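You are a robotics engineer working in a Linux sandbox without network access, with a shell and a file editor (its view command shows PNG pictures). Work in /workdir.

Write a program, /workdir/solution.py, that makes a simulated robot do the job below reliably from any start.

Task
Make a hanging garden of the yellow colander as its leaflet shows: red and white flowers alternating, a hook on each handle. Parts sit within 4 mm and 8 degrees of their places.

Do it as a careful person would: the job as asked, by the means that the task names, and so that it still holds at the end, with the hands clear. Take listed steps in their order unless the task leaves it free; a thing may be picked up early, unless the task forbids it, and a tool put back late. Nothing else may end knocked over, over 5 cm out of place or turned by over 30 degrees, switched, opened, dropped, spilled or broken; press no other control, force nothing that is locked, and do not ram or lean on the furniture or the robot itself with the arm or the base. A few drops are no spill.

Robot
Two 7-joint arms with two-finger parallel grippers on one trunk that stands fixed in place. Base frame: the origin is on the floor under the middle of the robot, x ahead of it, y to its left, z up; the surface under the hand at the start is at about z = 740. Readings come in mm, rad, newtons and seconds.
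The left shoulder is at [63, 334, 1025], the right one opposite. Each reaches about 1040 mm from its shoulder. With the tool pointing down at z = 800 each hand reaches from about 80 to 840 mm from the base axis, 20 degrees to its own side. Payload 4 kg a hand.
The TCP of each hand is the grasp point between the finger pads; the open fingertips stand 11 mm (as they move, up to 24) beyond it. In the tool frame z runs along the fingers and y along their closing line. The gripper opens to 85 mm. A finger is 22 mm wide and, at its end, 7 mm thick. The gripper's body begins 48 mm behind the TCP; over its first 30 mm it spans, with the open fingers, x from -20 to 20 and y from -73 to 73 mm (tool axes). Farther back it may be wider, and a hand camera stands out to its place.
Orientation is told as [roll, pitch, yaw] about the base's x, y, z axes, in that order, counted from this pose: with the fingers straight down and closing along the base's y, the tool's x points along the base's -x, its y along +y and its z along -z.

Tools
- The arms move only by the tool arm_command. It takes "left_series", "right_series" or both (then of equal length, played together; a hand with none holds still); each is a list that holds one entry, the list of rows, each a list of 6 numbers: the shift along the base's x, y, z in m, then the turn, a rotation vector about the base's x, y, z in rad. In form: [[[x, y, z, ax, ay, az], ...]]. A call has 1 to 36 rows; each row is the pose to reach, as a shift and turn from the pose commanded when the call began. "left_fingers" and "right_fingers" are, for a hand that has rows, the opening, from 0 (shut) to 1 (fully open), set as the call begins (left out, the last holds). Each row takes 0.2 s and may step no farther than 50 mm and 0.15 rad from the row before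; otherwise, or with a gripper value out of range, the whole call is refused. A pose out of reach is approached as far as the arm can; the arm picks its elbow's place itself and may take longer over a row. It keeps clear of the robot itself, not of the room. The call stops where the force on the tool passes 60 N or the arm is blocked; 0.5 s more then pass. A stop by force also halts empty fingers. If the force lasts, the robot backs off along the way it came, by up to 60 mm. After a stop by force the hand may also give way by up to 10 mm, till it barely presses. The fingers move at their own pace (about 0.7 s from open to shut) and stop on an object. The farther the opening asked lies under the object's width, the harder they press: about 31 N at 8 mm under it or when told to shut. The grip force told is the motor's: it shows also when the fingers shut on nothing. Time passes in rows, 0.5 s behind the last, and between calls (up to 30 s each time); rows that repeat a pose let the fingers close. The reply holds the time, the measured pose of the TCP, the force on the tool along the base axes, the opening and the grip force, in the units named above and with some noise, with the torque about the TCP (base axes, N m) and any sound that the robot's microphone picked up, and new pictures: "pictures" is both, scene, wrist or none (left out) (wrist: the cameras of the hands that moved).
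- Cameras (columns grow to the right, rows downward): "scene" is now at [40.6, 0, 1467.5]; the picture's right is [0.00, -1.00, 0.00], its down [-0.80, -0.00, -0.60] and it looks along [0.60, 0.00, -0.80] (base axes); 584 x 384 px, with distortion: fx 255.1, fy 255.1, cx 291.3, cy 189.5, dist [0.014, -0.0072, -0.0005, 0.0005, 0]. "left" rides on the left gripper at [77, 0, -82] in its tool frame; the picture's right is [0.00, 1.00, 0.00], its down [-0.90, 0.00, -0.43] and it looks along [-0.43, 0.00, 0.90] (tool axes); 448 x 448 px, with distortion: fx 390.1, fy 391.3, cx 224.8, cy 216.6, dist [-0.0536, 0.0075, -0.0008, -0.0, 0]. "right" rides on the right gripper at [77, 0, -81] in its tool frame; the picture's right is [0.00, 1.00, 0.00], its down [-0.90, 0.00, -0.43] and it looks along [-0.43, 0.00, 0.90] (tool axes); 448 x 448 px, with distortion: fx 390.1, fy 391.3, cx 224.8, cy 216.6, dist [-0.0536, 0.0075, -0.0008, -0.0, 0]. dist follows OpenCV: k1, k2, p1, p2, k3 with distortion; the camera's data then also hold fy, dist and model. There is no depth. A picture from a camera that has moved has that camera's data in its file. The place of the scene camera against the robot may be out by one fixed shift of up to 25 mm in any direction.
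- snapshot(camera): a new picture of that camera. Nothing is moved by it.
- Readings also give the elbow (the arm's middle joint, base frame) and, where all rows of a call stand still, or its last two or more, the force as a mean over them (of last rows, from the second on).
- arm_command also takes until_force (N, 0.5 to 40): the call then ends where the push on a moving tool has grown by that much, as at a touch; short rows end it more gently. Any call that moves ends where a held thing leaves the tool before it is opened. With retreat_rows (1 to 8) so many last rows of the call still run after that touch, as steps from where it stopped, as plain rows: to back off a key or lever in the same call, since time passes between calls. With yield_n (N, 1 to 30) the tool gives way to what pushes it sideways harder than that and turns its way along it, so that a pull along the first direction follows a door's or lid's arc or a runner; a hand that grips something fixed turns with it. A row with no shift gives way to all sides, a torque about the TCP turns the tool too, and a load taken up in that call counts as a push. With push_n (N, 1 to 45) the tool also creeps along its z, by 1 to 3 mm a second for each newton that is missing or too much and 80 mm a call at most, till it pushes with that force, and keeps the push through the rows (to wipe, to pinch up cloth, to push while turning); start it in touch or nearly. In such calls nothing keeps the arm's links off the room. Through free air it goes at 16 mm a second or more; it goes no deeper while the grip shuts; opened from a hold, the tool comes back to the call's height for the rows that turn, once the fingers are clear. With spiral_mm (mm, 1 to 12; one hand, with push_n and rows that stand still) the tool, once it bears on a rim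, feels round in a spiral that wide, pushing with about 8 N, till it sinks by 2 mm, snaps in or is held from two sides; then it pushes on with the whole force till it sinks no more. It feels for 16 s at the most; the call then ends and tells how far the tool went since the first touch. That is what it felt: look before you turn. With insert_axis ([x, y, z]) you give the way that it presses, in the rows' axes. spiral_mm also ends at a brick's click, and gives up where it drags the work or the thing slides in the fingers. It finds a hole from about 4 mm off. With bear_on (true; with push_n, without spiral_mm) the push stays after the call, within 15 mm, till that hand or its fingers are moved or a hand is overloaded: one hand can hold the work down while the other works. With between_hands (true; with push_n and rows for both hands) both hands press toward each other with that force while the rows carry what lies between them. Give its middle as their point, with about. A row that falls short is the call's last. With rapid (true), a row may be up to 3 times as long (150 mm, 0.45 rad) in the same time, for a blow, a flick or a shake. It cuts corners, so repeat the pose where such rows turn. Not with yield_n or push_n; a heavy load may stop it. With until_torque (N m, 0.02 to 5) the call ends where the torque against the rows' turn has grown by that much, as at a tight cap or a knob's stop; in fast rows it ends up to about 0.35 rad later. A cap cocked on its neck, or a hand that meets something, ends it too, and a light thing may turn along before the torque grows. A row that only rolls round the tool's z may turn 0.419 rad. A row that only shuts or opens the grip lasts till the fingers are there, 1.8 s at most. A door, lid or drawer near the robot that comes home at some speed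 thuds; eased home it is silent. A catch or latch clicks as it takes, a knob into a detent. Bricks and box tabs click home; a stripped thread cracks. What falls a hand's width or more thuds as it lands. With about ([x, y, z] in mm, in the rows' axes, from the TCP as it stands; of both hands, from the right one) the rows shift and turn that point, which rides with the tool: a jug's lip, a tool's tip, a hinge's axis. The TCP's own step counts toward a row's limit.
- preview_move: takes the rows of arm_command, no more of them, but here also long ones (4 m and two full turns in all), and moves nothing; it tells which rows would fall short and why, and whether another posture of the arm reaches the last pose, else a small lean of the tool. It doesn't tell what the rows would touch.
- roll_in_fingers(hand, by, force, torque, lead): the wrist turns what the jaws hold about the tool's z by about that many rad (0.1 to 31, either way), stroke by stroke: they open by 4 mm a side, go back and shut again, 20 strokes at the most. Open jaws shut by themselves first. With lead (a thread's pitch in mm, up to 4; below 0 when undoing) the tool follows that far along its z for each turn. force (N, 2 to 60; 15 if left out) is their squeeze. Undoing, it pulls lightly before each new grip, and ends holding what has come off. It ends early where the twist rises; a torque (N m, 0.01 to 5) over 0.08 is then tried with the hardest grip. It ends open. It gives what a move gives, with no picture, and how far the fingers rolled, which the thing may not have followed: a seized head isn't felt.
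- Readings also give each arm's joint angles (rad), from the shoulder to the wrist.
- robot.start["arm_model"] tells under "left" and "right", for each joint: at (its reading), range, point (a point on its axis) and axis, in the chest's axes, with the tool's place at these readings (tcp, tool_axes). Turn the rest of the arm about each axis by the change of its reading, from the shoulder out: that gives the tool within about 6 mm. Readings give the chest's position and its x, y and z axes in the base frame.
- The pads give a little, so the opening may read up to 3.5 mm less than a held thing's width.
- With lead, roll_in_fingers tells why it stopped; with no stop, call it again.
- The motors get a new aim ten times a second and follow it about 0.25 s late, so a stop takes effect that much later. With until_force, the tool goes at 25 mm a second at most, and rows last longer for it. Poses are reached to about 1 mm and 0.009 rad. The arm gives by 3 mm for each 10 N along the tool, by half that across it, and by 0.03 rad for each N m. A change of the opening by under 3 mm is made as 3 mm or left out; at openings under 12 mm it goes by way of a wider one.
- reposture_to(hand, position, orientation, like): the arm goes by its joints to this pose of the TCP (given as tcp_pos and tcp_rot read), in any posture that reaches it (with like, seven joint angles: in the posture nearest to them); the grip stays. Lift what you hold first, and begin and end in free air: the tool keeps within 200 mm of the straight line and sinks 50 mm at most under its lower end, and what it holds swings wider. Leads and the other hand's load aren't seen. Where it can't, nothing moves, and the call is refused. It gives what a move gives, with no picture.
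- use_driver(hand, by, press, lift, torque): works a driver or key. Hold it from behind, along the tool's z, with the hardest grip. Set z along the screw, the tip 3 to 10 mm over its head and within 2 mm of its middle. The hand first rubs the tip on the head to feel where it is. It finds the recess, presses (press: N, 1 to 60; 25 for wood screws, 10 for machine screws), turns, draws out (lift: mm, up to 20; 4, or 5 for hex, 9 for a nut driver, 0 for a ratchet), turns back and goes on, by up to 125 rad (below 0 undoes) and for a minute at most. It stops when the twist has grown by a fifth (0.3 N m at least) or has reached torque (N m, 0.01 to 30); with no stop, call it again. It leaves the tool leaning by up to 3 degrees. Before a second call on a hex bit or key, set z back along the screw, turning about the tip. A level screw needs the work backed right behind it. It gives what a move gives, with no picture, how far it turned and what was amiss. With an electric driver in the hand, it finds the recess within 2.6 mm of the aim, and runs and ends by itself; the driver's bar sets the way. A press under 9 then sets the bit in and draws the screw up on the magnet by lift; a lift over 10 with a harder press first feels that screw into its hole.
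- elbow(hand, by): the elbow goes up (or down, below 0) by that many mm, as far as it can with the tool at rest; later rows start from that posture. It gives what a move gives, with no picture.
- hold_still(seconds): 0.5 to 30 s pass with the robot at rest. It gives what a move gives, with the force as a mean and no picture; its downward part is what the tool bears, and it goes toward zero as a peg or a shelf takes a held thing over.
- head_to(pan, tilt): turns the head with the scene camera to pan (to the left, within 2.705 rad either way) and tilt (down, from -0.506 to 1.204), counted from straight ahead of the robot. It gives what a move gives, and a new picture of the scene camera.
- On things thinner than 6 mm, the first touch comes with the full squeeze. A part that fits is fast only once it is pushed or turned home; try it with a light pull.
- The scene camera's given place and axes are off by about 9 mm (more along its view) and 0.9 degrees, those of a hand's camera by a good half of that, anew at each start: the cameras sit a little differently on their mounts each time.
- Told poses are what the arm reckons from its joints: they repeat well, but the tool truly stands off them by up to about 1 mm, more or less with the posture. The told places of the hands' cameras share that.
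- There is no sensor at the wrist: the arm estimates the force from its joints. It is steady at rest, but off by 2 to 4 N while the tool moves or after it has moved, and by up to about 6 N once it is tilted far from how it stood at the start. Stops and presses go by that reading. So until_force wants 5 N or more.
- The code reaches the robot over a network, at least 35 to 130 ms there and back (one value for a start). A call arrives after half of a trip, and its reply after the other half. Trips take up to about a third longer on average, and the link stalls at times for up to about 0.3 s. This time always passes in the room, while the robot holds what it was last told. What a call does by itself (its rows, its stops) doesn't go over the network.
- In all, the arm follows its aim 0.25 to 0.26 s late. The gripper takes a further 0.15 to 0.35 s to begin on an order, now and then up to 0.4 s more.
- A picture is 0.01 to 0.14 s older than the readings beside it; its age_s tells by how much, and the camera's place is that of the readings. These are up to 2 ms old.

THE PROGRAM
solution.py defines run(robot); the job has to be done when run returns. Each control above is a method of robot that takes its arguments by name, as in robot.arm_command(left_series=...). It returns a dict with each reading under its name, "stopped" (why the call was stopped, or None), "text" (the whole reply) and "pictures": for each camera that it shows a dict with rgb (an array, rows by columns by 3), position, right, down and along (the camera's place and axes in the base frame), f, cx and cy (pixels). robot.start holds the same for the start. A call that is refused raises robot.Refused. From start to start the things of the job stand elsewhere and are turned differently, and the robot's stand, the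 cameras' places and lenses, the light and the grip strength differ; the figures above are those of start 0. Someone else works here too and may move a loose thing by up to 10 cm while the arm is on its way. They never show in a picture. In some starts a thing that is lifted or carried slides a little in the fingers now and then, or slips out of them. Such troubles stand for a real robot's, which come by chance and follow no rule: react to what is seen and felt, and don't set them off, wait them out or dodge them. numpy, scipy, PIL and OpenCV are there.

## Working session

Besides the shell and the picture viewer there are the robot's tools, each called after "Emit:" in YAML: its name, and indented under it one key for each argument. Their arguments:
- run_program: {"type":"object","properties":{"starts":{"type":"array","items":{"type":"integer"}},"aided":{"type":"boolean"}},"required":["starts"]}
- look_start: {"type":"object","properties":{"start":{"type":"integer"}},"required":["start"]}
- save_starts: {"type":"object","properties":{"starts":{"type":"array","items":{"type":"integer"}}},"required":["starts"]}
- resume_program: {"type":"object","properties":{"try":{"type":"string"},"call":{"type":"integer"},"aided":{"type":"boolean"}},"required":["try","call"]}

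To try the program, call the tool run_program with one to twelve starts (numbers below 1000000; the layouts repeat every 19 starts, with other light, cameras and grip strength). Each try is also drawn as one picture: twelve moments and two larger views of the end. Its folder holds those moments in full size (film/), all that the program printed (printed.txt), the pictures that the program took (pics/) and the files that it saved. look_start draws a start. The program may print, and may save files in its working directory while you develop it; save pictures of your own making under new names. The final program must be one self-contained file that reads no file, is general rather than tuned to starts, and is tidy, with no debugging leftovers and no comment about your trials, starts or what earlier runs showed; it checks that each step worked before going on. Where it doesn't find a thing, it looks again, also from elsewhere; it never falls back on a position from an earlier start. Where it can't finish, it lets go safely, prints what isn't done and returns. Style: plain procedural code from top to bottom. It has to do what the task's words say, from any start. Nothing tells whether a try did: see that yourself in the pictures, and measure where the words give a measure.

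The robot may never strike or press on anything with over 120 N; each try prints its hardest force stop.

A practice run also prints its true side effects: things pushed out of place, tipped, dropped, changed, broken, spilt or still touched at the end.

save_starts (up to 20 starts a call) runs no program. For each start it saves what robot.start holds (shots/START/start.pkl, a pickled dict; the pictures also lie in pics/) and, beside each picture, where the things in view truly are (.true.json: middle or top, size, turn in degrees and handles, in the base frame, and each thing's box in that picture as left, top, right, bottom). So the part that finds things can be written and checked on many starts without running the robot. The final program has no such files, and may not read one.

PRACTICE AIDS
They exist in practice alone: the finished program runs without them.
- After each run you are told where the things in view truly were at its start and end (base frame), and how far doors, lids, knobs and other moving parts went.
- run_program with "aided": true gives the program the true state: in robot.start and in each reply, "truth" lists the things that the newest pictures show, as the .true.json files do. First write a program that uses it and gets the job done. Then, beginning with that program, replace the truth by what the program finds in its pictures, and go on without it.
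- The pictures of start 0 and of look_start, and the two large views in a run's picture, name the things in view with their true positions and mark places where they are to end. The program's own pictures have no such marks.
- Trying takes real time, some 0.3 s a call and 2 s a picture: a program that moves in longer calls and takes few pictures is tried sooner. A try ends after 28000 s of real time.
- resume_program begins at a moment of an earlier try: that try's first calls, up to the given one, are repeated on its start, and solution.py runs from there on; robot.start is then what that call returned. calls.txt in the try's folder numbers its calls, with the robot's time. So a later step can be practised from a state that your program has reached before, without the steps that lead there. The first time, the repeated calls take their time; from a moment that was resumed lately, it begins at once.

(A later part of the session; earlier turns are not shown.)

Emit:
run_program:
  starts: [75,76,77,78,79,80,81,82,83,84,85,86]

```text
start 75: the program ran to its end; ended at 1042 s after 662 calls; force stops 0; side effects: none; picture: runs/051_start75/film.png
truly, at the start (base frame, mm): yellow colander middle [625.0, -26.0, 805.0], turned -174.0 degrees; blue cup stopper middle [734.0, 375.0, 756.0], turned 166.0 degrees; cork pot disc middle [487.0, 265.0, 751.0], turned 77.0 degrees; clay watering cup middle [749.0, 156.0, 780.0], turned -90.0 degrees; round drain pad middle [821.0, 301.0, 750.0], turned 97.0 degrees; white flower plug middle [701.0, -532.0, 788.0], turned -118.0 degrees; red flower plug middle [856.0, -491.0, 788.0], turned 120.0 degrees; little clay pot middle [435.0, -354.0, 767.0], turned -30.0 degrees; white flower plug middle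 [359.0, -445.0, 788.0], turned 12.0 degrees; little clay pot middle [630.0, -307.0, 767.0], turned -84.0 degrees; red flower plug middle [591.0, -543.0, 788.0], turned 141.0 degrees; little clay pot middle [639.0, -445.0, 767.0], turned -173.0 degrees; large steel hook middle [744.0, -274.0, 770.0], turned -85.0 degrees; little clay pot middle [658.0, -212.0, 767.0], turned -96.0 degrees; red flower plug middle [859.0, -392.0, 788.0], turned 117.0 degrees; little clay pot middle [408.0, -236.0, 767.0], turned 44.0 degrees
truly, at the end (base frame, mm): yellow colander middle [625.0, -26.0, 805.0], turned -174.0 degrees; blue cup stopper middle [625.0, -27.0, 911.0], turned 137.0 degrees; cork pot disc middle [626.0, -26.0, 875.0], turned 66.0 degrees; clay watering cup middle [625.0, -26.0, 864.0], turned -101.0 degrees; white flower plug middle [618.0, 51.0, 882.0], turned -130.0 degrees; red flower plug middle [555.0, 5.0, 882.0], turned 123.0 degrees; little clay pot middle [617.0, 51.0, 857.0], turned 80.0 degrees; white flower plug middle [564.0, -71.0, 882.0], turned 122.0 degrees; little clay pot middle [688.0, 20.0, 857.0], turned -55.0 degrees; red flower plug middle [688.0, 19.0, 882.0], turned 154.0 degrees; little clay pot middle [555.0, 5.0, 857.0], turned 168.0 degrees; large steel hook middle [489.0, -40.0, 845.0], turned -174.0 degrees; little clay pot middle [564.0, -72.0, 857.0], turned -86.0 degrees; red flower plug middle [634.0, -102.0, 882.0], turned -151.0 degrees; little clay pot middle [634.0, -103.0, 857.0], turned 104.0 degrees; little clay pot middle [696.0, -57.0, 857.0], turned 124.0 degrees
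The hanging garden is finished.

start 76: the program ran to its end; ended at 1102 s after 665 calls; force stops 0; side effects: none; picture: runs/051_start76/film.png
truly, at the start (base frame, mm): yellow colander middle [560.0, 19.0, 805.0], turned -88.0 degrees; blue cup stopper middle [830.0, 306.0, 756.0], turned 171.0 degrees; cork pot disc middle [450.0, 331.0, 751.0], turned 163.0 degrees; clay watering cup middle [900.0, 300.0, 780.0], turned 84.0 degrees; round drain pad middle [749.0, 377.0, 750.0], turned -85.0 degrees; white flower plug middle [687.0, -425.0, 788.0], turned -122.0 degrees; red flower plug middle [356.0, -322.0, 788.0], turned -10.0 degrees; little clay pot middle [471.0, -536.0, 767.0], turned -153.0 degrees; white flower plug middle [493.0, -325.0, 788.0], turned -171.0 degrees; little clay pot middle [586.0, -457.0, 767.0], turned 167.0 degrees; red flower plug middle [524.0, -229.0, 788.0], turned -61.0 degrees; little clay pot middle [601.0, -273.0, 767.0], turned -90.0 degrees; large steel hook middle [748.0, -278.0, 770.0], turned -72.0 degrees; little clay pot middle [628.0, -188.0, 767.0], turned 120.0 degrees; red flower plug middle [747.0, -12.0, 788.0], turned 85.0 degrees; little clay pot middle [574.0, -369.0, 767.0], turned 85.0 degrees
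truly, at the end (base frame, mm): yellow colander middle [560.0, 19.0, 805.0], turned -88.0 degrees; blue cup stopper middle [560.0, 19.0, 911.0], turned 140.0 degrees; cork pot disc middle [560.0, 19.0, 875.0], turned 153.0 degrees; clay watering cup middle [561.0, 19.0, 864.0], turned 54.0 degrees; white flower plug middle [603.0, -46.0, 882.0], turned 22.0 degrees; red flower plug middle [518.0, 82.0, 882.0], turned -79.0 degrees; little clay pot middle [595.0, 87.0, 857.0], turned -63.0 degrees; white flower plug middle [595.0, 88.0, 882.0], turned -149.0 degrees; little clay pot middle [518.0, 83.0, 857.0], turned 156.0 degrees; red flower plug middle [638.0, 23.0, 882.0], turned -114.0 degrees; little clay pot middle [526.0, -51.0, 857.0], turned -19.0 degrees; large steel hook middle [565.0, -119.0, 846.0], turned -87.0 degrees; little clay pot middle [483.0, 13.0, 857.0], turned 80.0 degrees; red flower plug middle [526.0, -50.0, 882.0], turned 55.0 degrees; little clay pot middle [603.0, -47.0, 857.0], turned -166.0 degrees; little clay pot middle [638.0, 22.0, 857.0], turned 63.0 degrees
The hanging garden is finished.

start 77: the program ran to its end; ended at 1112 s after 686 calls; force stops 0; side effects: none; picture: runs/051_start77/film.png
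truly, at the start (base frame, mm): yellow colander middle [546.0, 30.0, 805.0], turned -81.0 degrees; blue cup stopper middle [748.0, 36.0, 756.0], turned -25.0 degrees; cork pot disc middle [528.0, 359.0, 751.0], turned 104.0 degrees; clay watering cup middle [800.0, 347.0, 780.0], turned 60.0 degrees; round drain pad middle [890.0, 322.0, 750.0], turned -141.0 degrees; white flower plug middle [855.0, -310.0, 788.0], turned -58.0 degrees; red flower plug middle [431.0, -418.0, 788.0], turned -167.0 degrees; little clay pot middle [524.0, -198.0, 767.0], turned -85.0 degrees; white flower plug middle [450.0, -294.0, 788.0], turned -71.0 degrees; little clay pot middle [665.0, -516.0, 767.0], turned -43.0 degrees; red flower plug middle [576.0, -558.0, 788.0], turned -39.0 degrees; little clay pot middle [532.0, -311.0, 767.0], turned -78.0 degrees; large steel hook middle [756.0, -294.0, 770.0], turned -92.0 degrees; little clay pot middle [716.0, -184.0, 767.0], turned 51.0 degrees; red flower plug middle [628.0, -204.0, 788.0], turned 127.0 degrees; little clay pot middle [644.0, -293.0, 767.0], turned -97.0 degrees
truly, at the end (base frame, mm): yellow colander middle [546.0, 30.0, 805.0], turned -81.0 degrees; blue cup stopper middle [547.0, 31.0, 911.0], turned -55.0 degrees; cork pot disc middle [546.0, 30.0, 875.0], turned 99.0 degrees; clay watering cup middle [546.0, 31.0, 864.0], turned 21.0 degrees; white flower plug middle [471.0, 18.0, 882.0], turned -48.0 degrees; red flower plug middle [498.0, 90.0, 882.0], turned 172.0 degrees; little clay pot middle [574.0, 101.0, 857.0], turned -16.0 degrees; white flower plug middle [596.0, -31.0, 882.0], turned 31.0 degrees; little clay pot middle [595.0, -31.0, 857.0], turned 77.0 degrees; red flower plug middle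 [520.0, -41.0, 882.0], turned 34.0 degrees; little clay pot middle [519.0, -41.0, 857.0], turned 2.0 degrees; large steel hook middle [567.0, -106.0, 845.0], turned -81.0 degrees; little clay pot middle [623.0, 43.0, 857.0], turned 50.0 degrees; red flower plug middle [623.0, 43.0, 882.0], turned 166.0 degrees; little clay pot middle [470.0, 18.0, 857.0], turned -116.0 degrees; little clay pot middle [498.0, 91.0, 857.0], turned -39.0 degrees
The hanging garden is finished.

start 78: the program ran to its end; ended at 1046 s after 662 calls; force stops 0; side effects: none; picture: runs/051_start78/film.png
truly, at the start (base frame, mm): yellow colander middle [566.0, 83.0, 805.0], turned 4.0 degrees; blue cup stopper middle [671.0, 316.0, 756.0], turned -89.0 degrees; cork pot disc middle [499.0, 370.0, 751.0], turned 2.0 degrees; clay watering cup middle [888.0, 319.0, 780.0], turned -108.0 degrees; round drain pad middle [827.0, 526.0, 750.0], turned -179.0 degrees; white flower plug middle [654.0, -339.0, 788.0], turned 137.0 degrees; red flower plug middle [548.0, -366.0, 788.0], turned -162.0 degrees; little clay pot middle [600.0, -166.0, 767.0], turned -17.0 degrees; white flower plug middle [353.0, -61.0, 788.0], turned -79.0 degrees; little clay pot middle [345.0, -216.0, 767.0], turned -48.0 degrees; red flower plug middle [820.0, -426.0, 788.0], turned -103.0 degrees; little clay pot middle [451.0, -268.0, 767.0], turned -153.0 degrees; large steel hook middle [731.0, -251.0, 770.0], turned -81.0 degrees; little clay pot middle [699.0, -151.0, 767.0], turned -114.0 degrees; red flower plug middle [594.0, -257.0, 788.0], turned 113.0 degrees; little clay pot middle [847.0, -266.0, 767.0], turned 129.0 degrees
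truly, at the end (base frame, mm): yellow colander middle [566.0, 83.0, 805.0], turned 4.0 degrees; blue cup stopper middle [567.0, 83.0, 911.0], turned -119.0 degrees; cork pot disc middle [566.0, 83.0, 875.0], turned -56.0 degrees; clay watering cup middle [566.0, 83.0, 864.0], turned -88.0 degrees; white flower plug middle [562.0, 160.0, 882.0], turned 105.0 degrees; red flower plug middle [573.0, 7.0, 882.0], turned -85.0 degrees; little clay pot middle [503.0, 40.0, 857.0], turned 33.0 degrees; white flower plug middle [503.0, 40.0, 882.0], turned -89.0 degrees; little clay pot middle [572.0, 6.0, 857.0], turned 43.0 degrees; red flower plug middle [498.0, 117.0, 882.0], turned -104.0 degrees; little clay pot middle [562.0, 159.0, 857.0], turned -53.0 degrees; large steel hook middle [431.0, 73.0, 845.0], turned -176.0 degrees; little clay pot middle [631.0, 126.0, 857.0], turned -43.0 degrees; red flower plug middle [631.0, 126.0, 882.0], turned -176.0 degrees; little clay pot middle [637.0, 49.0, 857.0], turned 88.0 degrees; little clay pot middle [497.0, 117.0, 857.0], turned -48.0 degrees
The hanging garden is finished.

start 79: the program ran to its end; ended at 1045 s after 654 calls; force stops 0; side effects: none; picture: runs/051_start79/film.png
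truly, at the start (base frame, mm): yellow colander middle [584.0, 60.0, 805.0], turned -90.0 degrees; blue cup stopper middle [747.0, 543.0, 756.0], turned 10.0 degrees; cork pot disc middle [495.0, 392.0, 751.0], turned -92.0 degrees; clay watering cup middle [753.0, 194.0, 780.0], turned -154.0 degrees; round drain pad middle [758.0, 391.0, 750.0], turned 127.0 degrees; white flower plug middle [412.0, -71.0, 788.0], turned -26.0 degrees; red flower plug middle [836.0, -376.0, 788.0], turned -171.0 degrees; little clay pot middle [565.0, -260.0, 767.0], turned -111.0 degrees; white flower plug middle [524.0, -347.0, 788.0], turned -3.0 degrees; little clay pot middle [891.0, -234.0, 767.0], turned 70.0 degrees; red flower plug middle [681.0, -148.0, 788.0], turned 117.0 degrees; little clay pot middle [327.0, 18.0, 767.0], turned 76.0 degrees; large steel hook middle [766.0, -207.0, 770.0], turned -98.0 degrees; little clay pot middle [646.0, -473.0, 767.0], turned -149.0 degrees; red flower plug middle [794.0, -479.0, 788.0], turned 99.0 degrees; little clay pot middle [679.0, -223.0, 767.0], turned -89.0 degrees
truly, at the end (base frame, mm): yellow colander middle [584.0, 60.0, 805.0], turned -90.0 degrees; blue cup stopper middle [586.0, 60.0, 911.0], turned -41.0 degrees; cork pot disc middle [584.0, 61.0, 875.0], turned -150.0 degrees; clay watering cup middle [585.0, 60.0, 864.0], turned 177.0 degrees; white flower plug middle [509.0, 61.0, 882.0], turned -49.0 degrees; red flower plug middle [547.0, 128.0, 882.0], turned 150.0 degrees; little clay pot middle [623.0, -5.0, 857.0], turned -31.0 degrees; white flower plug middle [625.0, 128.0, 882.0], turned 16.0 degrees; little clay pot middle [547.0, -5.0, 857.0], turned 91.0 degrees; red flower plug middle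 [547.0, -6.0, 882.0], turned 146.0 degrees; little clay pot middle [624.0, 128.0, 857.0], turned -173.0 degrees; little clay pot middle [546.0, 128.0, 857.0], turned -9.0 degrees; red flower plug middle [662.0, 61.0, 882.0], turned 167.0 degrees; little clay pot middle [508.0, 60.0, 857.0], turned -149.0 degrees; little clay pot middle [662.0, 60.0, 857.0], turned -105.0 degrees; white flower plug middle [624.0, -5.0, 882.0], turned -112.0 degrees
The hanging garden is finished.

start 80: the program ran to its end; ended at 922 s after 568 calls; force stops 0; side effects: none; picture: runs/051_start80/film.png
truly, at the start (base frame, mm): yellow colander middle [503.0, 137.0, 805.0], turned -179.0 degrees; blue cup stopper middle [867.0, 507.0, 756.0], turned 99.0 degrees; cork pot disc middle [482.0, 464.0, 751.0], turned 138.0 degrees; clay watering cup middle [895.0, 424.0, 780.0], turned 180.0 degrees; round drain pad middle [737.0, 363.0, 750.0], turned -17.0 degrees; white flower plug middle [725.0, -354.0, 788.0], turned -50.0 degrees; red flower plug middle [557.0, -187.0, 788.0], turned -177.0 degrees; little clay pot middle [433.0, -306.0, 767.0], turned -142.0 degrees; white flower plug middle [537.0, -299.0, 788.0], turned -84.0 degrees; little clay pot middle [526.0, -416.0, 767.0], turned -167.0 degrees; red flower plug middle [676.0, -83.0, 788.0], turned -119.0 degrees; little clay pot middle [644.0, -219.0, 767.0], turned -94.0 degrees; large steel hook middle [758.0, -135.0, 770.0], turned -95.0 degrees; little clay pot middle [716.0, 44.0, 767.0], turned 17.0 degrees; red flower plug middle [872.0, -149.0, 788.0], turned 175.0 degrees; little clay pot middle [620.0, -320.0, 767.0], turned 151.0 degrees
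truly, at the end (base frame, mm): yellow colander middle [503.0, 137.0, 805.0], turned -179.0 degrees; blue cup stopper middle [867.0, 507.0, 756.0], turned 99.0 degrees; cork pot disc middle [503.0, 137.0, 875.0], turned 121.0 degrees; clay watering cup middle [504.0, 137.0, 864.0], turned -170.0 degrees; white flower plug middle [503.0, 214.0, 882.0], turned -18.0 degrees; red flower plug middle [571.0, 176.0, 882.0], turned -125.0 degrees; little clay pot middle [505.0, 60.0, 857.0], turned -62.0 degrees; white flower plug middle [571.0, 100.0, 882.0], turned 16.0 degrees; little clay pot middle [438.0, 97.0, 857.0], turned -116.0 degrees; red flower plug middle [514.0, 41.0, 762.0], turned -153.0 degrees; little clay pot middle [571.0, 99.0, 857.0], turned -145.0 degrees; little clay pot middle [503.0, 215.0, 857.0], turned -26.0 degrees; red flower plug middle [872.0, -149.0, 788.0], turned 175.0 degrees; little clay pot middle [436.0, 175.0, 857.0], turned 131.0 degrees; little clay pot middle [570.0, 176.0, 857.0], turned -68.0 degrees; white flower plug middle [334.0, -63.0, 788.0], turned 119.0 degrees
Stopped: the fallen red is out of reach
Not in place: 2 red, 1 white, 1 stopper, 2 hook

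start 81: the program ran to its end; ended at 1108 s after 686 calls; force stops 0; side effects: none; picture: runs/051_start81/film.png
truly, at the start (base frame, mm): yellow colander middle [421.0, -19.0, 805.0], turned -3.0 degrees; blue cup stopper middle [681.0, 296.0, 756.0], turned -110.0 degrees; cork pot disc middle [504.0, 354.0, 751.0], turned 5.0 degrees; clay watering cup middle [624.0, 157.0, 780.0], turned 135.0 degrees; round drain pad middle [865.0, 215.0, 750.0], turned 43.0 degrees; white flower plug middle [647.0, -284.0, 788.0], turned -68.0 degrees; red flower plug middle [601.0, -386.0, 788.0], turned -35.0 degrees; little clay pot middle [519.0, -333.0, 767.0], turned -79.0 degrees; white flower plug middle [489.0, -438.0, 788.0], turned 178.0 degrees; little clay pot middle [913.0, -345.0, 767.0], turned 95.0 degrees; red flower plug middle [666.0, -494.0, 788.0], turned 70.0 degrees; little clay pot middle [601.0, -201.0, 767.0], turned -111.0 degrees; large steel hook middle [756.0, -259.0, 770.0], turned -86.0 degrees; little clay pot middle [747.0, -144.0, 767.0], turned -108.0 degrees; red flower plug middle [779.0, -477.0, 788.0], turned -54.0 degrees; little clay pot middle [420.0, -264.0, 767.0], turned -166.0 degrees
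truly, at the end (base frame, mm): yellow colander middle [421.0, -19.0, 805.0], turned -3.0 degrees; blue cup stopper middle [422.0, -19.0, 911.0], turned -149.0 degrees; cork pot disc middle [420.0, -18.0, 875.0], turned -2.0 degrees; clay watering cup middle [421.0, -18.0, 864.0], turned 115.0 degrees; white flower plug middle [418.0, -96.0, 882.0], turned 2.0 degrees; red flower plug middle [485.0, -59.0, 882.0], turned 106.0 degrees; little clay pot middle [417.0, -96.0, 857.0], turned 31.0 degrees; white flower plug middle [355.0, 22.0, 882.0], turned 172.0 degrees; little clay pot middle [352.0, -54.0, 857.0], turned 15.0 degrees; red flower plug middle [353.0, -54.0, 882.0], turned 120.0 degrees; little clay pot middle [355.0, 23.0, 857.0], turned -130.0 degrees; large steel hook middle [285.0, -13.0, 845.0], turned 178.0 degrees; little clay pot middle [423.0, 59.0, 857.0], turned -157.0 degrees; red flower plug middle [422.0, 60.0, 882.0], turned 85.0 degrees; little clay pot middle [486.0, -59.0, 857.0], turned 133.0 degrees; little clay pot middle [489.0, 18.0, 857.0], turned 97.0 degrees
The hanging garden is finished.

start 82: the program ran to its end; ended at 1240 s after 761 calls; force stops 0; side effects: none; picture: runs/051_start82/film.png
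truly, at the start (base frame, mm): yellow colander middle [481.0, 98.0, 805.0], turned 115.0 degrees; blue cup stopper middle [704.0, 38.0, 756.0], turned -156.0 degrees; cork pot disc middle [506.0, 450.0, 751.0], turned 100.0 degrees; clay watering cup middle [738.0, 134.0, 780.0], turned 52.0 degrees; round drain pad middle [713.0, 297.0, 750.0], turned 51.0 degrees; white flower plug middle [756.0, -452.0, 788.0], turned -115.0 degrees; red flower plug middle [391.0, -166.0, 788.0], turned 17.0 degrees; little clay pot middle [511.0, -139.0, 767.0], turned -18.0 degrees; white flower plug middle [440.0, -363.0, 788.0], turned 13.0 degrees; little clay pot middle [680.0, -137.0, 767.0], turned -63.0 degrees; red flower plug middle [550.0, -430.0, 788.0], turned 172.0 degrees; little clay pot middle [484.0, -281.0, 767.0], turned 154.0 degrees; large steel hook middle [733.0, -233.0, 770.0], turned -80.0 degrees; little clay pot middle [822.0, -234.0, 767.0], turned 90.0 degrees; red flower plug middle [744.0, -48.0, 788.0], turned -8.0 degrees; little clay pot middle [629.0, -357.0, 767.0], turned 82.0 degrees
truly, at the end (base frame, mm): yellow colander middle [481.0, 99.0, 805.0], turned 115.0 degrees; blue cup stopper middle [482.0, 101.0, 911.0], turned -135.0 degrees; cork pot disc middle [481.0, 99.0, 875.0], turned -6.0 degrees; clay watering cup middle [481.0, 100.0, 864.0], turned 72.0 degrees; white flower plug middle [488.0, 177.0, 882.0], turned 25.0 degrees; red flower plug middle [473.0, 23.0, 882.0], turned 55.0 degrees; little clay pot middle [543.0, 54.0, 857.0], turned 82.0 degrees; white flower plug middle [410.0, 69.0, 882.0], turned 44.0 degrees; little clay pot middle [551.0, 131.0, 857.0], turned -22.0 degrees; red flower plug middle [552.0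, 131.0, 882.0], turned -105.0 degrees; little clay pot middle [418.0, 144.0, 857.0], turned 114.0 degrees; large steel hook middle [426.0, 224.0, 846.0], turned 114.0 degrees; little clay pot middle [489.0, 176.0, 857.0], turned -180.0 degrees; red flower plug middle [418.0, 145.0, 882.0], turned -48.0 degrees; little clay pot middle [473.0, 23.0, 857.0], turned -147.0 degrees; little clay pot middle [410.0, 68.0, 857.0], turned -16.0 degrees
The hanging garden is finished.

start 83: the program ran to its end; ended at 1079 s after 653 calls; force stops 0; side effects: none; picture: runs/051_start83/film.png
truly, at the start (base frame, mm): yellow colander middle [547.0, 54.0, 805.0], turned -93.0 degrees; blue cup stopper middle [746.0, 103.0, 756.0], turned -177.0 degrees; cork pot disc middle [490.0, 434.0, 751.0], turned -114.0 degrees; clay watering cup middle [768.0, 336.0, 780.0], turned 55.0 degrees; round drain pad middle [820.0, 501.0, 750.0], turned -61.0 degrees; white flower plug middle [564.0, -351.0, 788.0], turned 18.0 degrees; red flower plug middle [388.0, -291.0, 788.0], turned -176.0 degrees; little clay pot middle [372.0, -156.0, 767.0], turned 156.0 degrees; white flower plug middle [665.0, -511.0, 788.0], turned -90.0 degrees; little clay pot middle [740.0, 22.0, 767.0], turned 65.0 degrees; red flower plug middle [627.0, -256.0, 788.0], turned -140.0 degrees; little clay pot middle [822.0, -319.0, 767.0], turned 43.0 degrees; large steel hook middle [731.0, -266.0, 770.0], turned -104.0 degrees; little clay pot middle [613.0, -162.0, 767.0], turned 91.0 degrees; red flower plug middle [407.0, -452.0, 788.0], turned 122.0 degrees; little clay pot middle [738.0, -147.0, 767.0], turned -103.0 degrees
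truly, at the end (base frame, mm): yellow colander middle [547.0, 55.0, 805.0], turned -93.0 degrees; blue cup stopper middle [547.0, 55.0, 911.0], turned -115.0 degrees; cork pot disc middle [547.0, 55.0, 875.0], turned -153.0 degrees; clay watering cup middle [547.0, 56.0, 864.0], turned 29.0 degrees; white flower plug middle [591.0, 121.0, 882.0], turned 26.0 degrees; red flower plug middle [506.0, -9.0, 882.0], turned -165.0 degrees; little clay pot middle [513.0, 125.0, 857.0], turned -104.0 degrees; white flower plug middle [583.0, -13.0, 882.0], turned 29.0 degrees; little clay pot middle [625.0, 51.0, 857.0], turned 55.0 degrees; red flower plug middle [513.0, 125.0, 882.0], turned -160.0 degrees; little clay pot middle [471.0, 61.0, 857.0], turned 82.0 degrees; large steel hook middle [540.0, -82.0, 846.0], turned -94.0 degrees; little clay pot middle [506.0, -9.0, 857.0], turned 70.0 degrees; red flower plug middle [626.0, 50.0, 882.0], turned 101.0 degrees; little clay pot middle [590.0, 120.0, 857.0], turned -13.0 degrees; little clay pot middle [583.0, -14.0, 857.0], turned -113.0 degrees
The hanging garden is finished.

start 84: the program ran to its end; ended at 1114 s after 668 calls; force stops 0; side effects: none; picture: runs/051_start84/film.png
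truly, at the start (base frame, mm): yellow colander middle [565.0, 90.0, 805.0], turned -92.0 degrees; blue cup stopper middle [752.0, 276.0, 756.0], turned 129.0 degrees; cork pot disc middle [523.0, 412.0, 751.0], turned -21.0 degrees; clay watering cup middle [735.0, 355.0, 780.0], turned 94.0 degrees; round drain pad middle [758.0, 522.0, 750.0], turned -2.0 degrees; white flower plug middle [415.0, -329.0, 788.0], turned -79.0 degrees; red flower plug middle [812.0, -382.0, 788.0], turned 75.0 degrees; little clay pot middle [332.0, -206.0, 767.0], turned -111.0 degrees; white flower plug middle [684.0, -451.0, 788.0], turned -173.0 degrees; little clay pot middle [539.0, -229.0, 767.0], turned -173.0 degrees; red flower plug middle [639.0, -340.0, 788.0], turned -58.0 degrees; little clay pot middle [445.0, -140.0, 767.0], turned -162.0 degrees; large steel hook middle [733.0, -220.0, 770.0], turned -103.0 degrees; little clay pot middle [702.0, -108.0, 767.0], turned 78.0 degrees; red flower plug middle [893.0, -284.0, 788.0], turned -49.0 degrees; little clay pot middle [519.0, -312.0, 767.0], turned 169.0 degrees
truly, at the end (base frame, mm): yellow colander middle [565.0, 90.0, 805.0], turned -92.0 degrees; blue cup stopper middle [566.0, 88.0, 911.0], turned 99.0 degrees; cork pot disc middle [566.0, 89.0, 875.0], turned -32.0 degrees; clay watering cup middle [566.0, 89.0, 864.0], turned 64.0 degrees; white flower plug middle [489.0, 91.0, 882.0], turned -80.0 degrees; red flower plug middle [643.0, 85.0, 882.0], turned 135.0 degrees; little clay pot middle [525.0, 23.0, 857.0], turned -2.0 degrees; white flower plug middle [607.0, 155.0, 882.0], turned -145.0 degrees; little clay pot middle [603.0, 20.0, 857.0], turned -93.0 degrees; red flower plug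 middle [529.0, 158.0, 882.0], turned -80.0 degrees; little clay pot middle [529.0, 158.0, 857.0], turned -61.0 degrees; large steel hook middle [560.0, -47.0, 845.0], turned -91.0 degrees; little clay pot middle [606.0, 155.0, 857.0], turned 167.0 degrees; red flower plug middle [525.0, 23.0, 882.0], turned 14.0 degrees; little clay pot middle [488.0, 91.0, 857.0], turned 179.0 degrees; little clay pot middle [642.0, 86.0, 857.0], turned -49.0 degrees
The hanging garden is finished.

start 85: the program ran to its end; ended at 1075 s after 650 calls; force stops 0; side effects: none; picture: runs/051_start85/film.png
truly, at the start (base frame, mm): yellow colander middle [510.0, -134.0, 805.0], turned 165.0 degrees; blue cup stopper middle [884.0, 152.0, 756.0], turned 153.0 degrees; cork pot disc middle [478.0, 232.0, 751.0], turned -65.0 degrees; clay watering cup middle [828.0, 326.0, 780.0], turned -173.0 degrees; round drain pad middle [707.0, 273.0, 750.0], turned -86.0 degrees; white flower plug middle [694.0, -576.0, 788.0], turned -95.0 degrees; red flower plug middle [497.0, -471.0, 788.0], turned -44.0 degrees; little clay pot middle [837.0, -508.0, 767.0], turned -78.0 degrees; white flower plug middle [592.0, -560.0, 788.0], turned -80.0 degrees; little clay pot middle [639.0, -341.0, 767.0], turned 96.0 degrees; red flower plug middle [416.0, -600.0, 788.0], turned -135.0 degrees; little clay pot middle [387.0, -356.0, 767.0], turned 15.0 degrees; large steel hook middle [734.0, -361.0, 770.0], turned -94.0 degrees; little clay pot middle [726.0, -685.0, 767.0], turned -120.0 degrees; red flower plug middle [689.0, -503.0, 788.0], turned -87.0 degrees; little clay pot middle [607.0, -433.0, 767.0], turned 42.0 degrees
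truly, at the end (base frame, mm): yellow colander middle [510.0, -134.0, 805.0], turned 165.0 degrees; blue cup stopper middle [510.0, -134.0, 911.0], turned 163.0 degrees; cork pot disc middle [510.0, -134.0, 875.0], turned -75.0 degrees; clay watering cup middle [511.0, -134.0, 864.0], turned 137.0 degrees; white flower plug middle [491.0, -208.0, 882.0], turned 35.0 degrees; red flower plug middle [531.0, -59.0, 882.0], turned 97.0 degrees; little clay pot middle [437.0, -153.0, 857.0], turned -9.0 degrees; white flower plug middle [456.0, -79.0, 882.0], turned -90.0 degrees; little clay pot middle [531.0, -60.0, 857.0], turned -174.0 degrees; red flower plug middle [566.0, -188.0, 882.0], turned 24.0 degrees; little clay pot middle [457.0, -79.0, 857.0], turned -15.0 degrees; large steel hook middle [380.0, -98.0, 845.0], turned 166.0 degrees; little clay pot middle [565.0, -188.0, 857.0], turned -150.0 degrees; red flower plug middle [438.0, -153.0, 882.0], turned -60.0 degrees; little clay pot middle [585.0, -114.0, 857.0], turned 72.0 degrees; little clay pot middle [491.0, -208.0, 857.0], turned -135.0 degrees
The hanging garden is finished.

start 86: the program ran to its end; ended at 1152 s after 673 calls; force stops 0; side effects: none; picture: runs/051_start86/film.png
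truly, at the start (base frame, mm): yellow colander middle [525.0, -62.0, 805.0], turned -180.0 degrees; blue cup stopper middle [462.0, 189.0, 756.0], turned -86.0 degrees; cork pot disc middle [811.0, 294.0, 751.0], turned 81.0 degrees; clay watering cup middle [558.0, 404.0, 780.0], turned -52.0 degrees; round drain pad middle [729.0, 49.0, 750.0], turned -70.0 degrees; white flower plug middle [664.0, -608.0, 788.0], turned 140.0 degrees; red flower plug middle [481.0, -244.0, 788.0], turned 99.0 degrees; little clay pot middle [516.0, -629.0, 767.0], turned 93.0 degrees; white flower plug middle [331.0, -315.0, 788.0], turned 147.0 degrees; little clay pot middle [591.0, -236.0, 767.0], turned -113.0 degrees; red flower plug middle [631.0, -400.0, 788.0], turned -105.0 degrees; little clay pot middle [460.0, -510.0, 767.0], turned 141.0 degrees; large steel hook middle [734.0, -283.0, 770.0], turned -103.0 degrees; little clay pot middle [545.0, -374.0, 767.0], turned 66.0 degrees; red flower plug middle [757.0, -543.0, 788.0], turned -103.0 degrees; little clay pot middle [754.0, -626.0, 767.0], turned 1.0 degrees
truly, at the end (base frame, mm): yellow colander middle [525.0, -62.0, 805.0], turned -180.0 degrees; blue cup stopper middle [524.0, -63.0, 911.0], turned -108.0 degrees; cork pot disc middle [525.0, -61.0, 875.0], turned 60.0 degrees; clay watering cup middle [525.0, -62.0, 864.0], turned -151.0 degrees; white flower plug middle [592.0, -101.0, 882.0], turned 102.0 degrees; red flower plug middle [458.0, -23.0, 882.0], turned 61.0 degrees; little clay pot middle [591.0, -101.0, 857.0], turned 73.0 degrees; white flower plug middle [460.0, -100.0, 882.0], turned 57.0 degrees; little clay pot middle [458.0, -24.0, 857.0], turned 117.0 degrees; red flower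 plug middle [525.0, -139.0, 882.0], turned -26.0 degrees; little clay pot middle [525.0, 16.0, 857.0], turned -89.0 degrees; large steel hook middle [388.0, -62.0, 846.0], turned -180.0 degrees; little clay pot middle [525.0, -140.0, 857.0], turned -138.0 degrees; red flower plug middle [593.0, -23.0, 882.0], turned -51.0 degrees; little clay pot middle [459.0, -99.0, 857.0], turned 80.0 degrees; little clay pot middle [593.0, -23.0, 857.0], turned -38.0 degrees
The hanging garden is finished.
```

```bash
cd /workdir; ls runs/051_start80 runs/051_start80/pics | tail -12; tail -5 runs/051_start80/calls.txt; python - <<'E'
from PIL import Image
import glob
P=sorted(glob.glob('runs/051_start80/pics/*.png'))[-8:]
print(P)
W=Image.new('RGB',(448*4,448*2))
for i,p in enumerate(P): W.paste(Image.open(p),(448*(i%4),448*(i//4)))
W.resize((1400,700)).save('v/a.png')
E
```

```text
606_left.json
606_left.png
608_left.json
608_left.png
610_left.json
610_left.png
612_left.json
612_left.png
614_left.json
614_left.png
616_left.json
616_left.png
564 895.4 s snapshot
565 900.1 s reposture_to
566 900.1 s snapshot
567 919.0 s reposture_to
568 922.0 s reposture_to
['runs/051_start80/pics/598_right.png', 'runs/051_start80/pics/601_left.png', 'runs/051_start80/pics/606_left.png', 'runs/051_start80/pics/608_left.png', 'runs/051_start80/pics/610_left.png', 'runs/051_start80/pics/612_left.png', 'runs/051_start80/pics/614_left.png', 'runs/051_start80/pics/616_left.png']
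```

View /workdir/v/a.png

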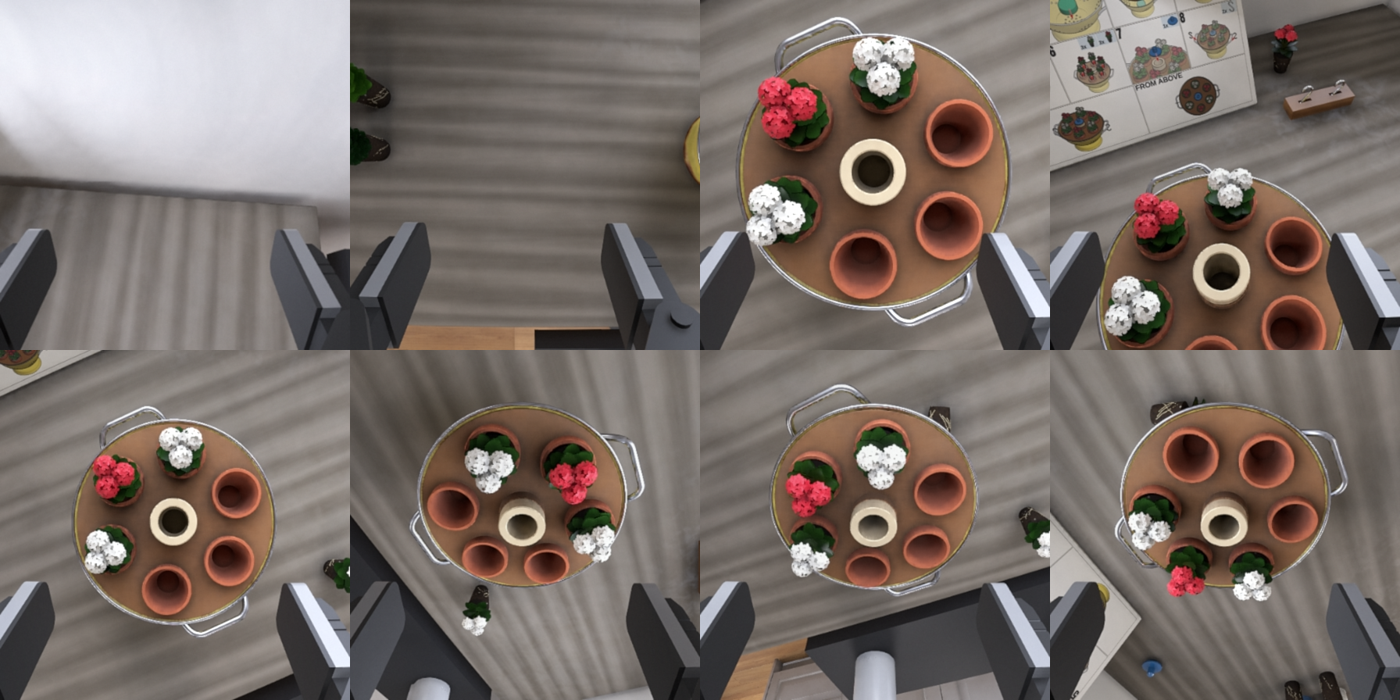

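```bash
cd /workdir && cmp solution.py final_051.py && echo same && wc -l solution.py && ls runs | tail -15
```

```text
same
1821 solution.py
048_start72
049_start73
050_start65
051_start75
051_start76
051_start77
051_start78
051_start79
051_start80
051_start81
051_start82
051_start83
051_start84
051_start85
051_start86
```

```bash
cd /workdir && ls runs/051_start77 runs/051_start77/film | head -40; ls runs/051_start77/pics | tail -8; for s in 75 76 77 78 79 80 81 82 83 84 85 86; do echo "== $s"; tail -3 runs/051_start$s/printed.txt; wc -l runs/051_start$s/calls.txt; done
```

```text
runs/051_start77:
calls.txt
film
film.png
pics
printed.txt
solution.py

runs/051_start77/film:
00_0s.png
01_40s.png
02_78s.png
03_124s.png
04_177s.png
05_250s.png
06_397s.png
07_546s.png
08_708s.png
09_833s.png
10_974s.png
11_1112s.png
723_right.json
723_right.png
727_right.json
727_right.png
732_left.json
732_left.png
738_right.json
738_right.png
== 75
The hanging garden is finished.
662 runs/051_start75/calls.txt
== 76
The hanging garden is finished.
665 runs/051_start76/calls.txt
== 77
The hanging garden is finished.
686 runs/051_start77/calls.txt
== 78
The hanging garden is finished.
661 runs/051_start78/calls.txt
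== 79
The hanging garden is finished.
654 runs/051_start79/calls.txt
== 80
Stopped: the fallen red is out of reach
Not in place: 2 red, 1 white, 1 stopper, 2 hook
568 runs/051_start80/calls.txt
== 81
The hanging garden is finished.
686 runs/051_start81/calls.txt
== 82
The hanging garden is finished.
754 runs/051_start82/calls.txt
== 83
The hanging garden is finished.
653 runs/051_start83/calls.txt
== 84
The hanging garden is finished.
668 runs/051_start84/calls.txt
== 85
The hanging garden is finished.
650 runs/051_start85/calls.txt
== 86
The hanging garden is finished.
673 runs/051_start86/calls.txt
```

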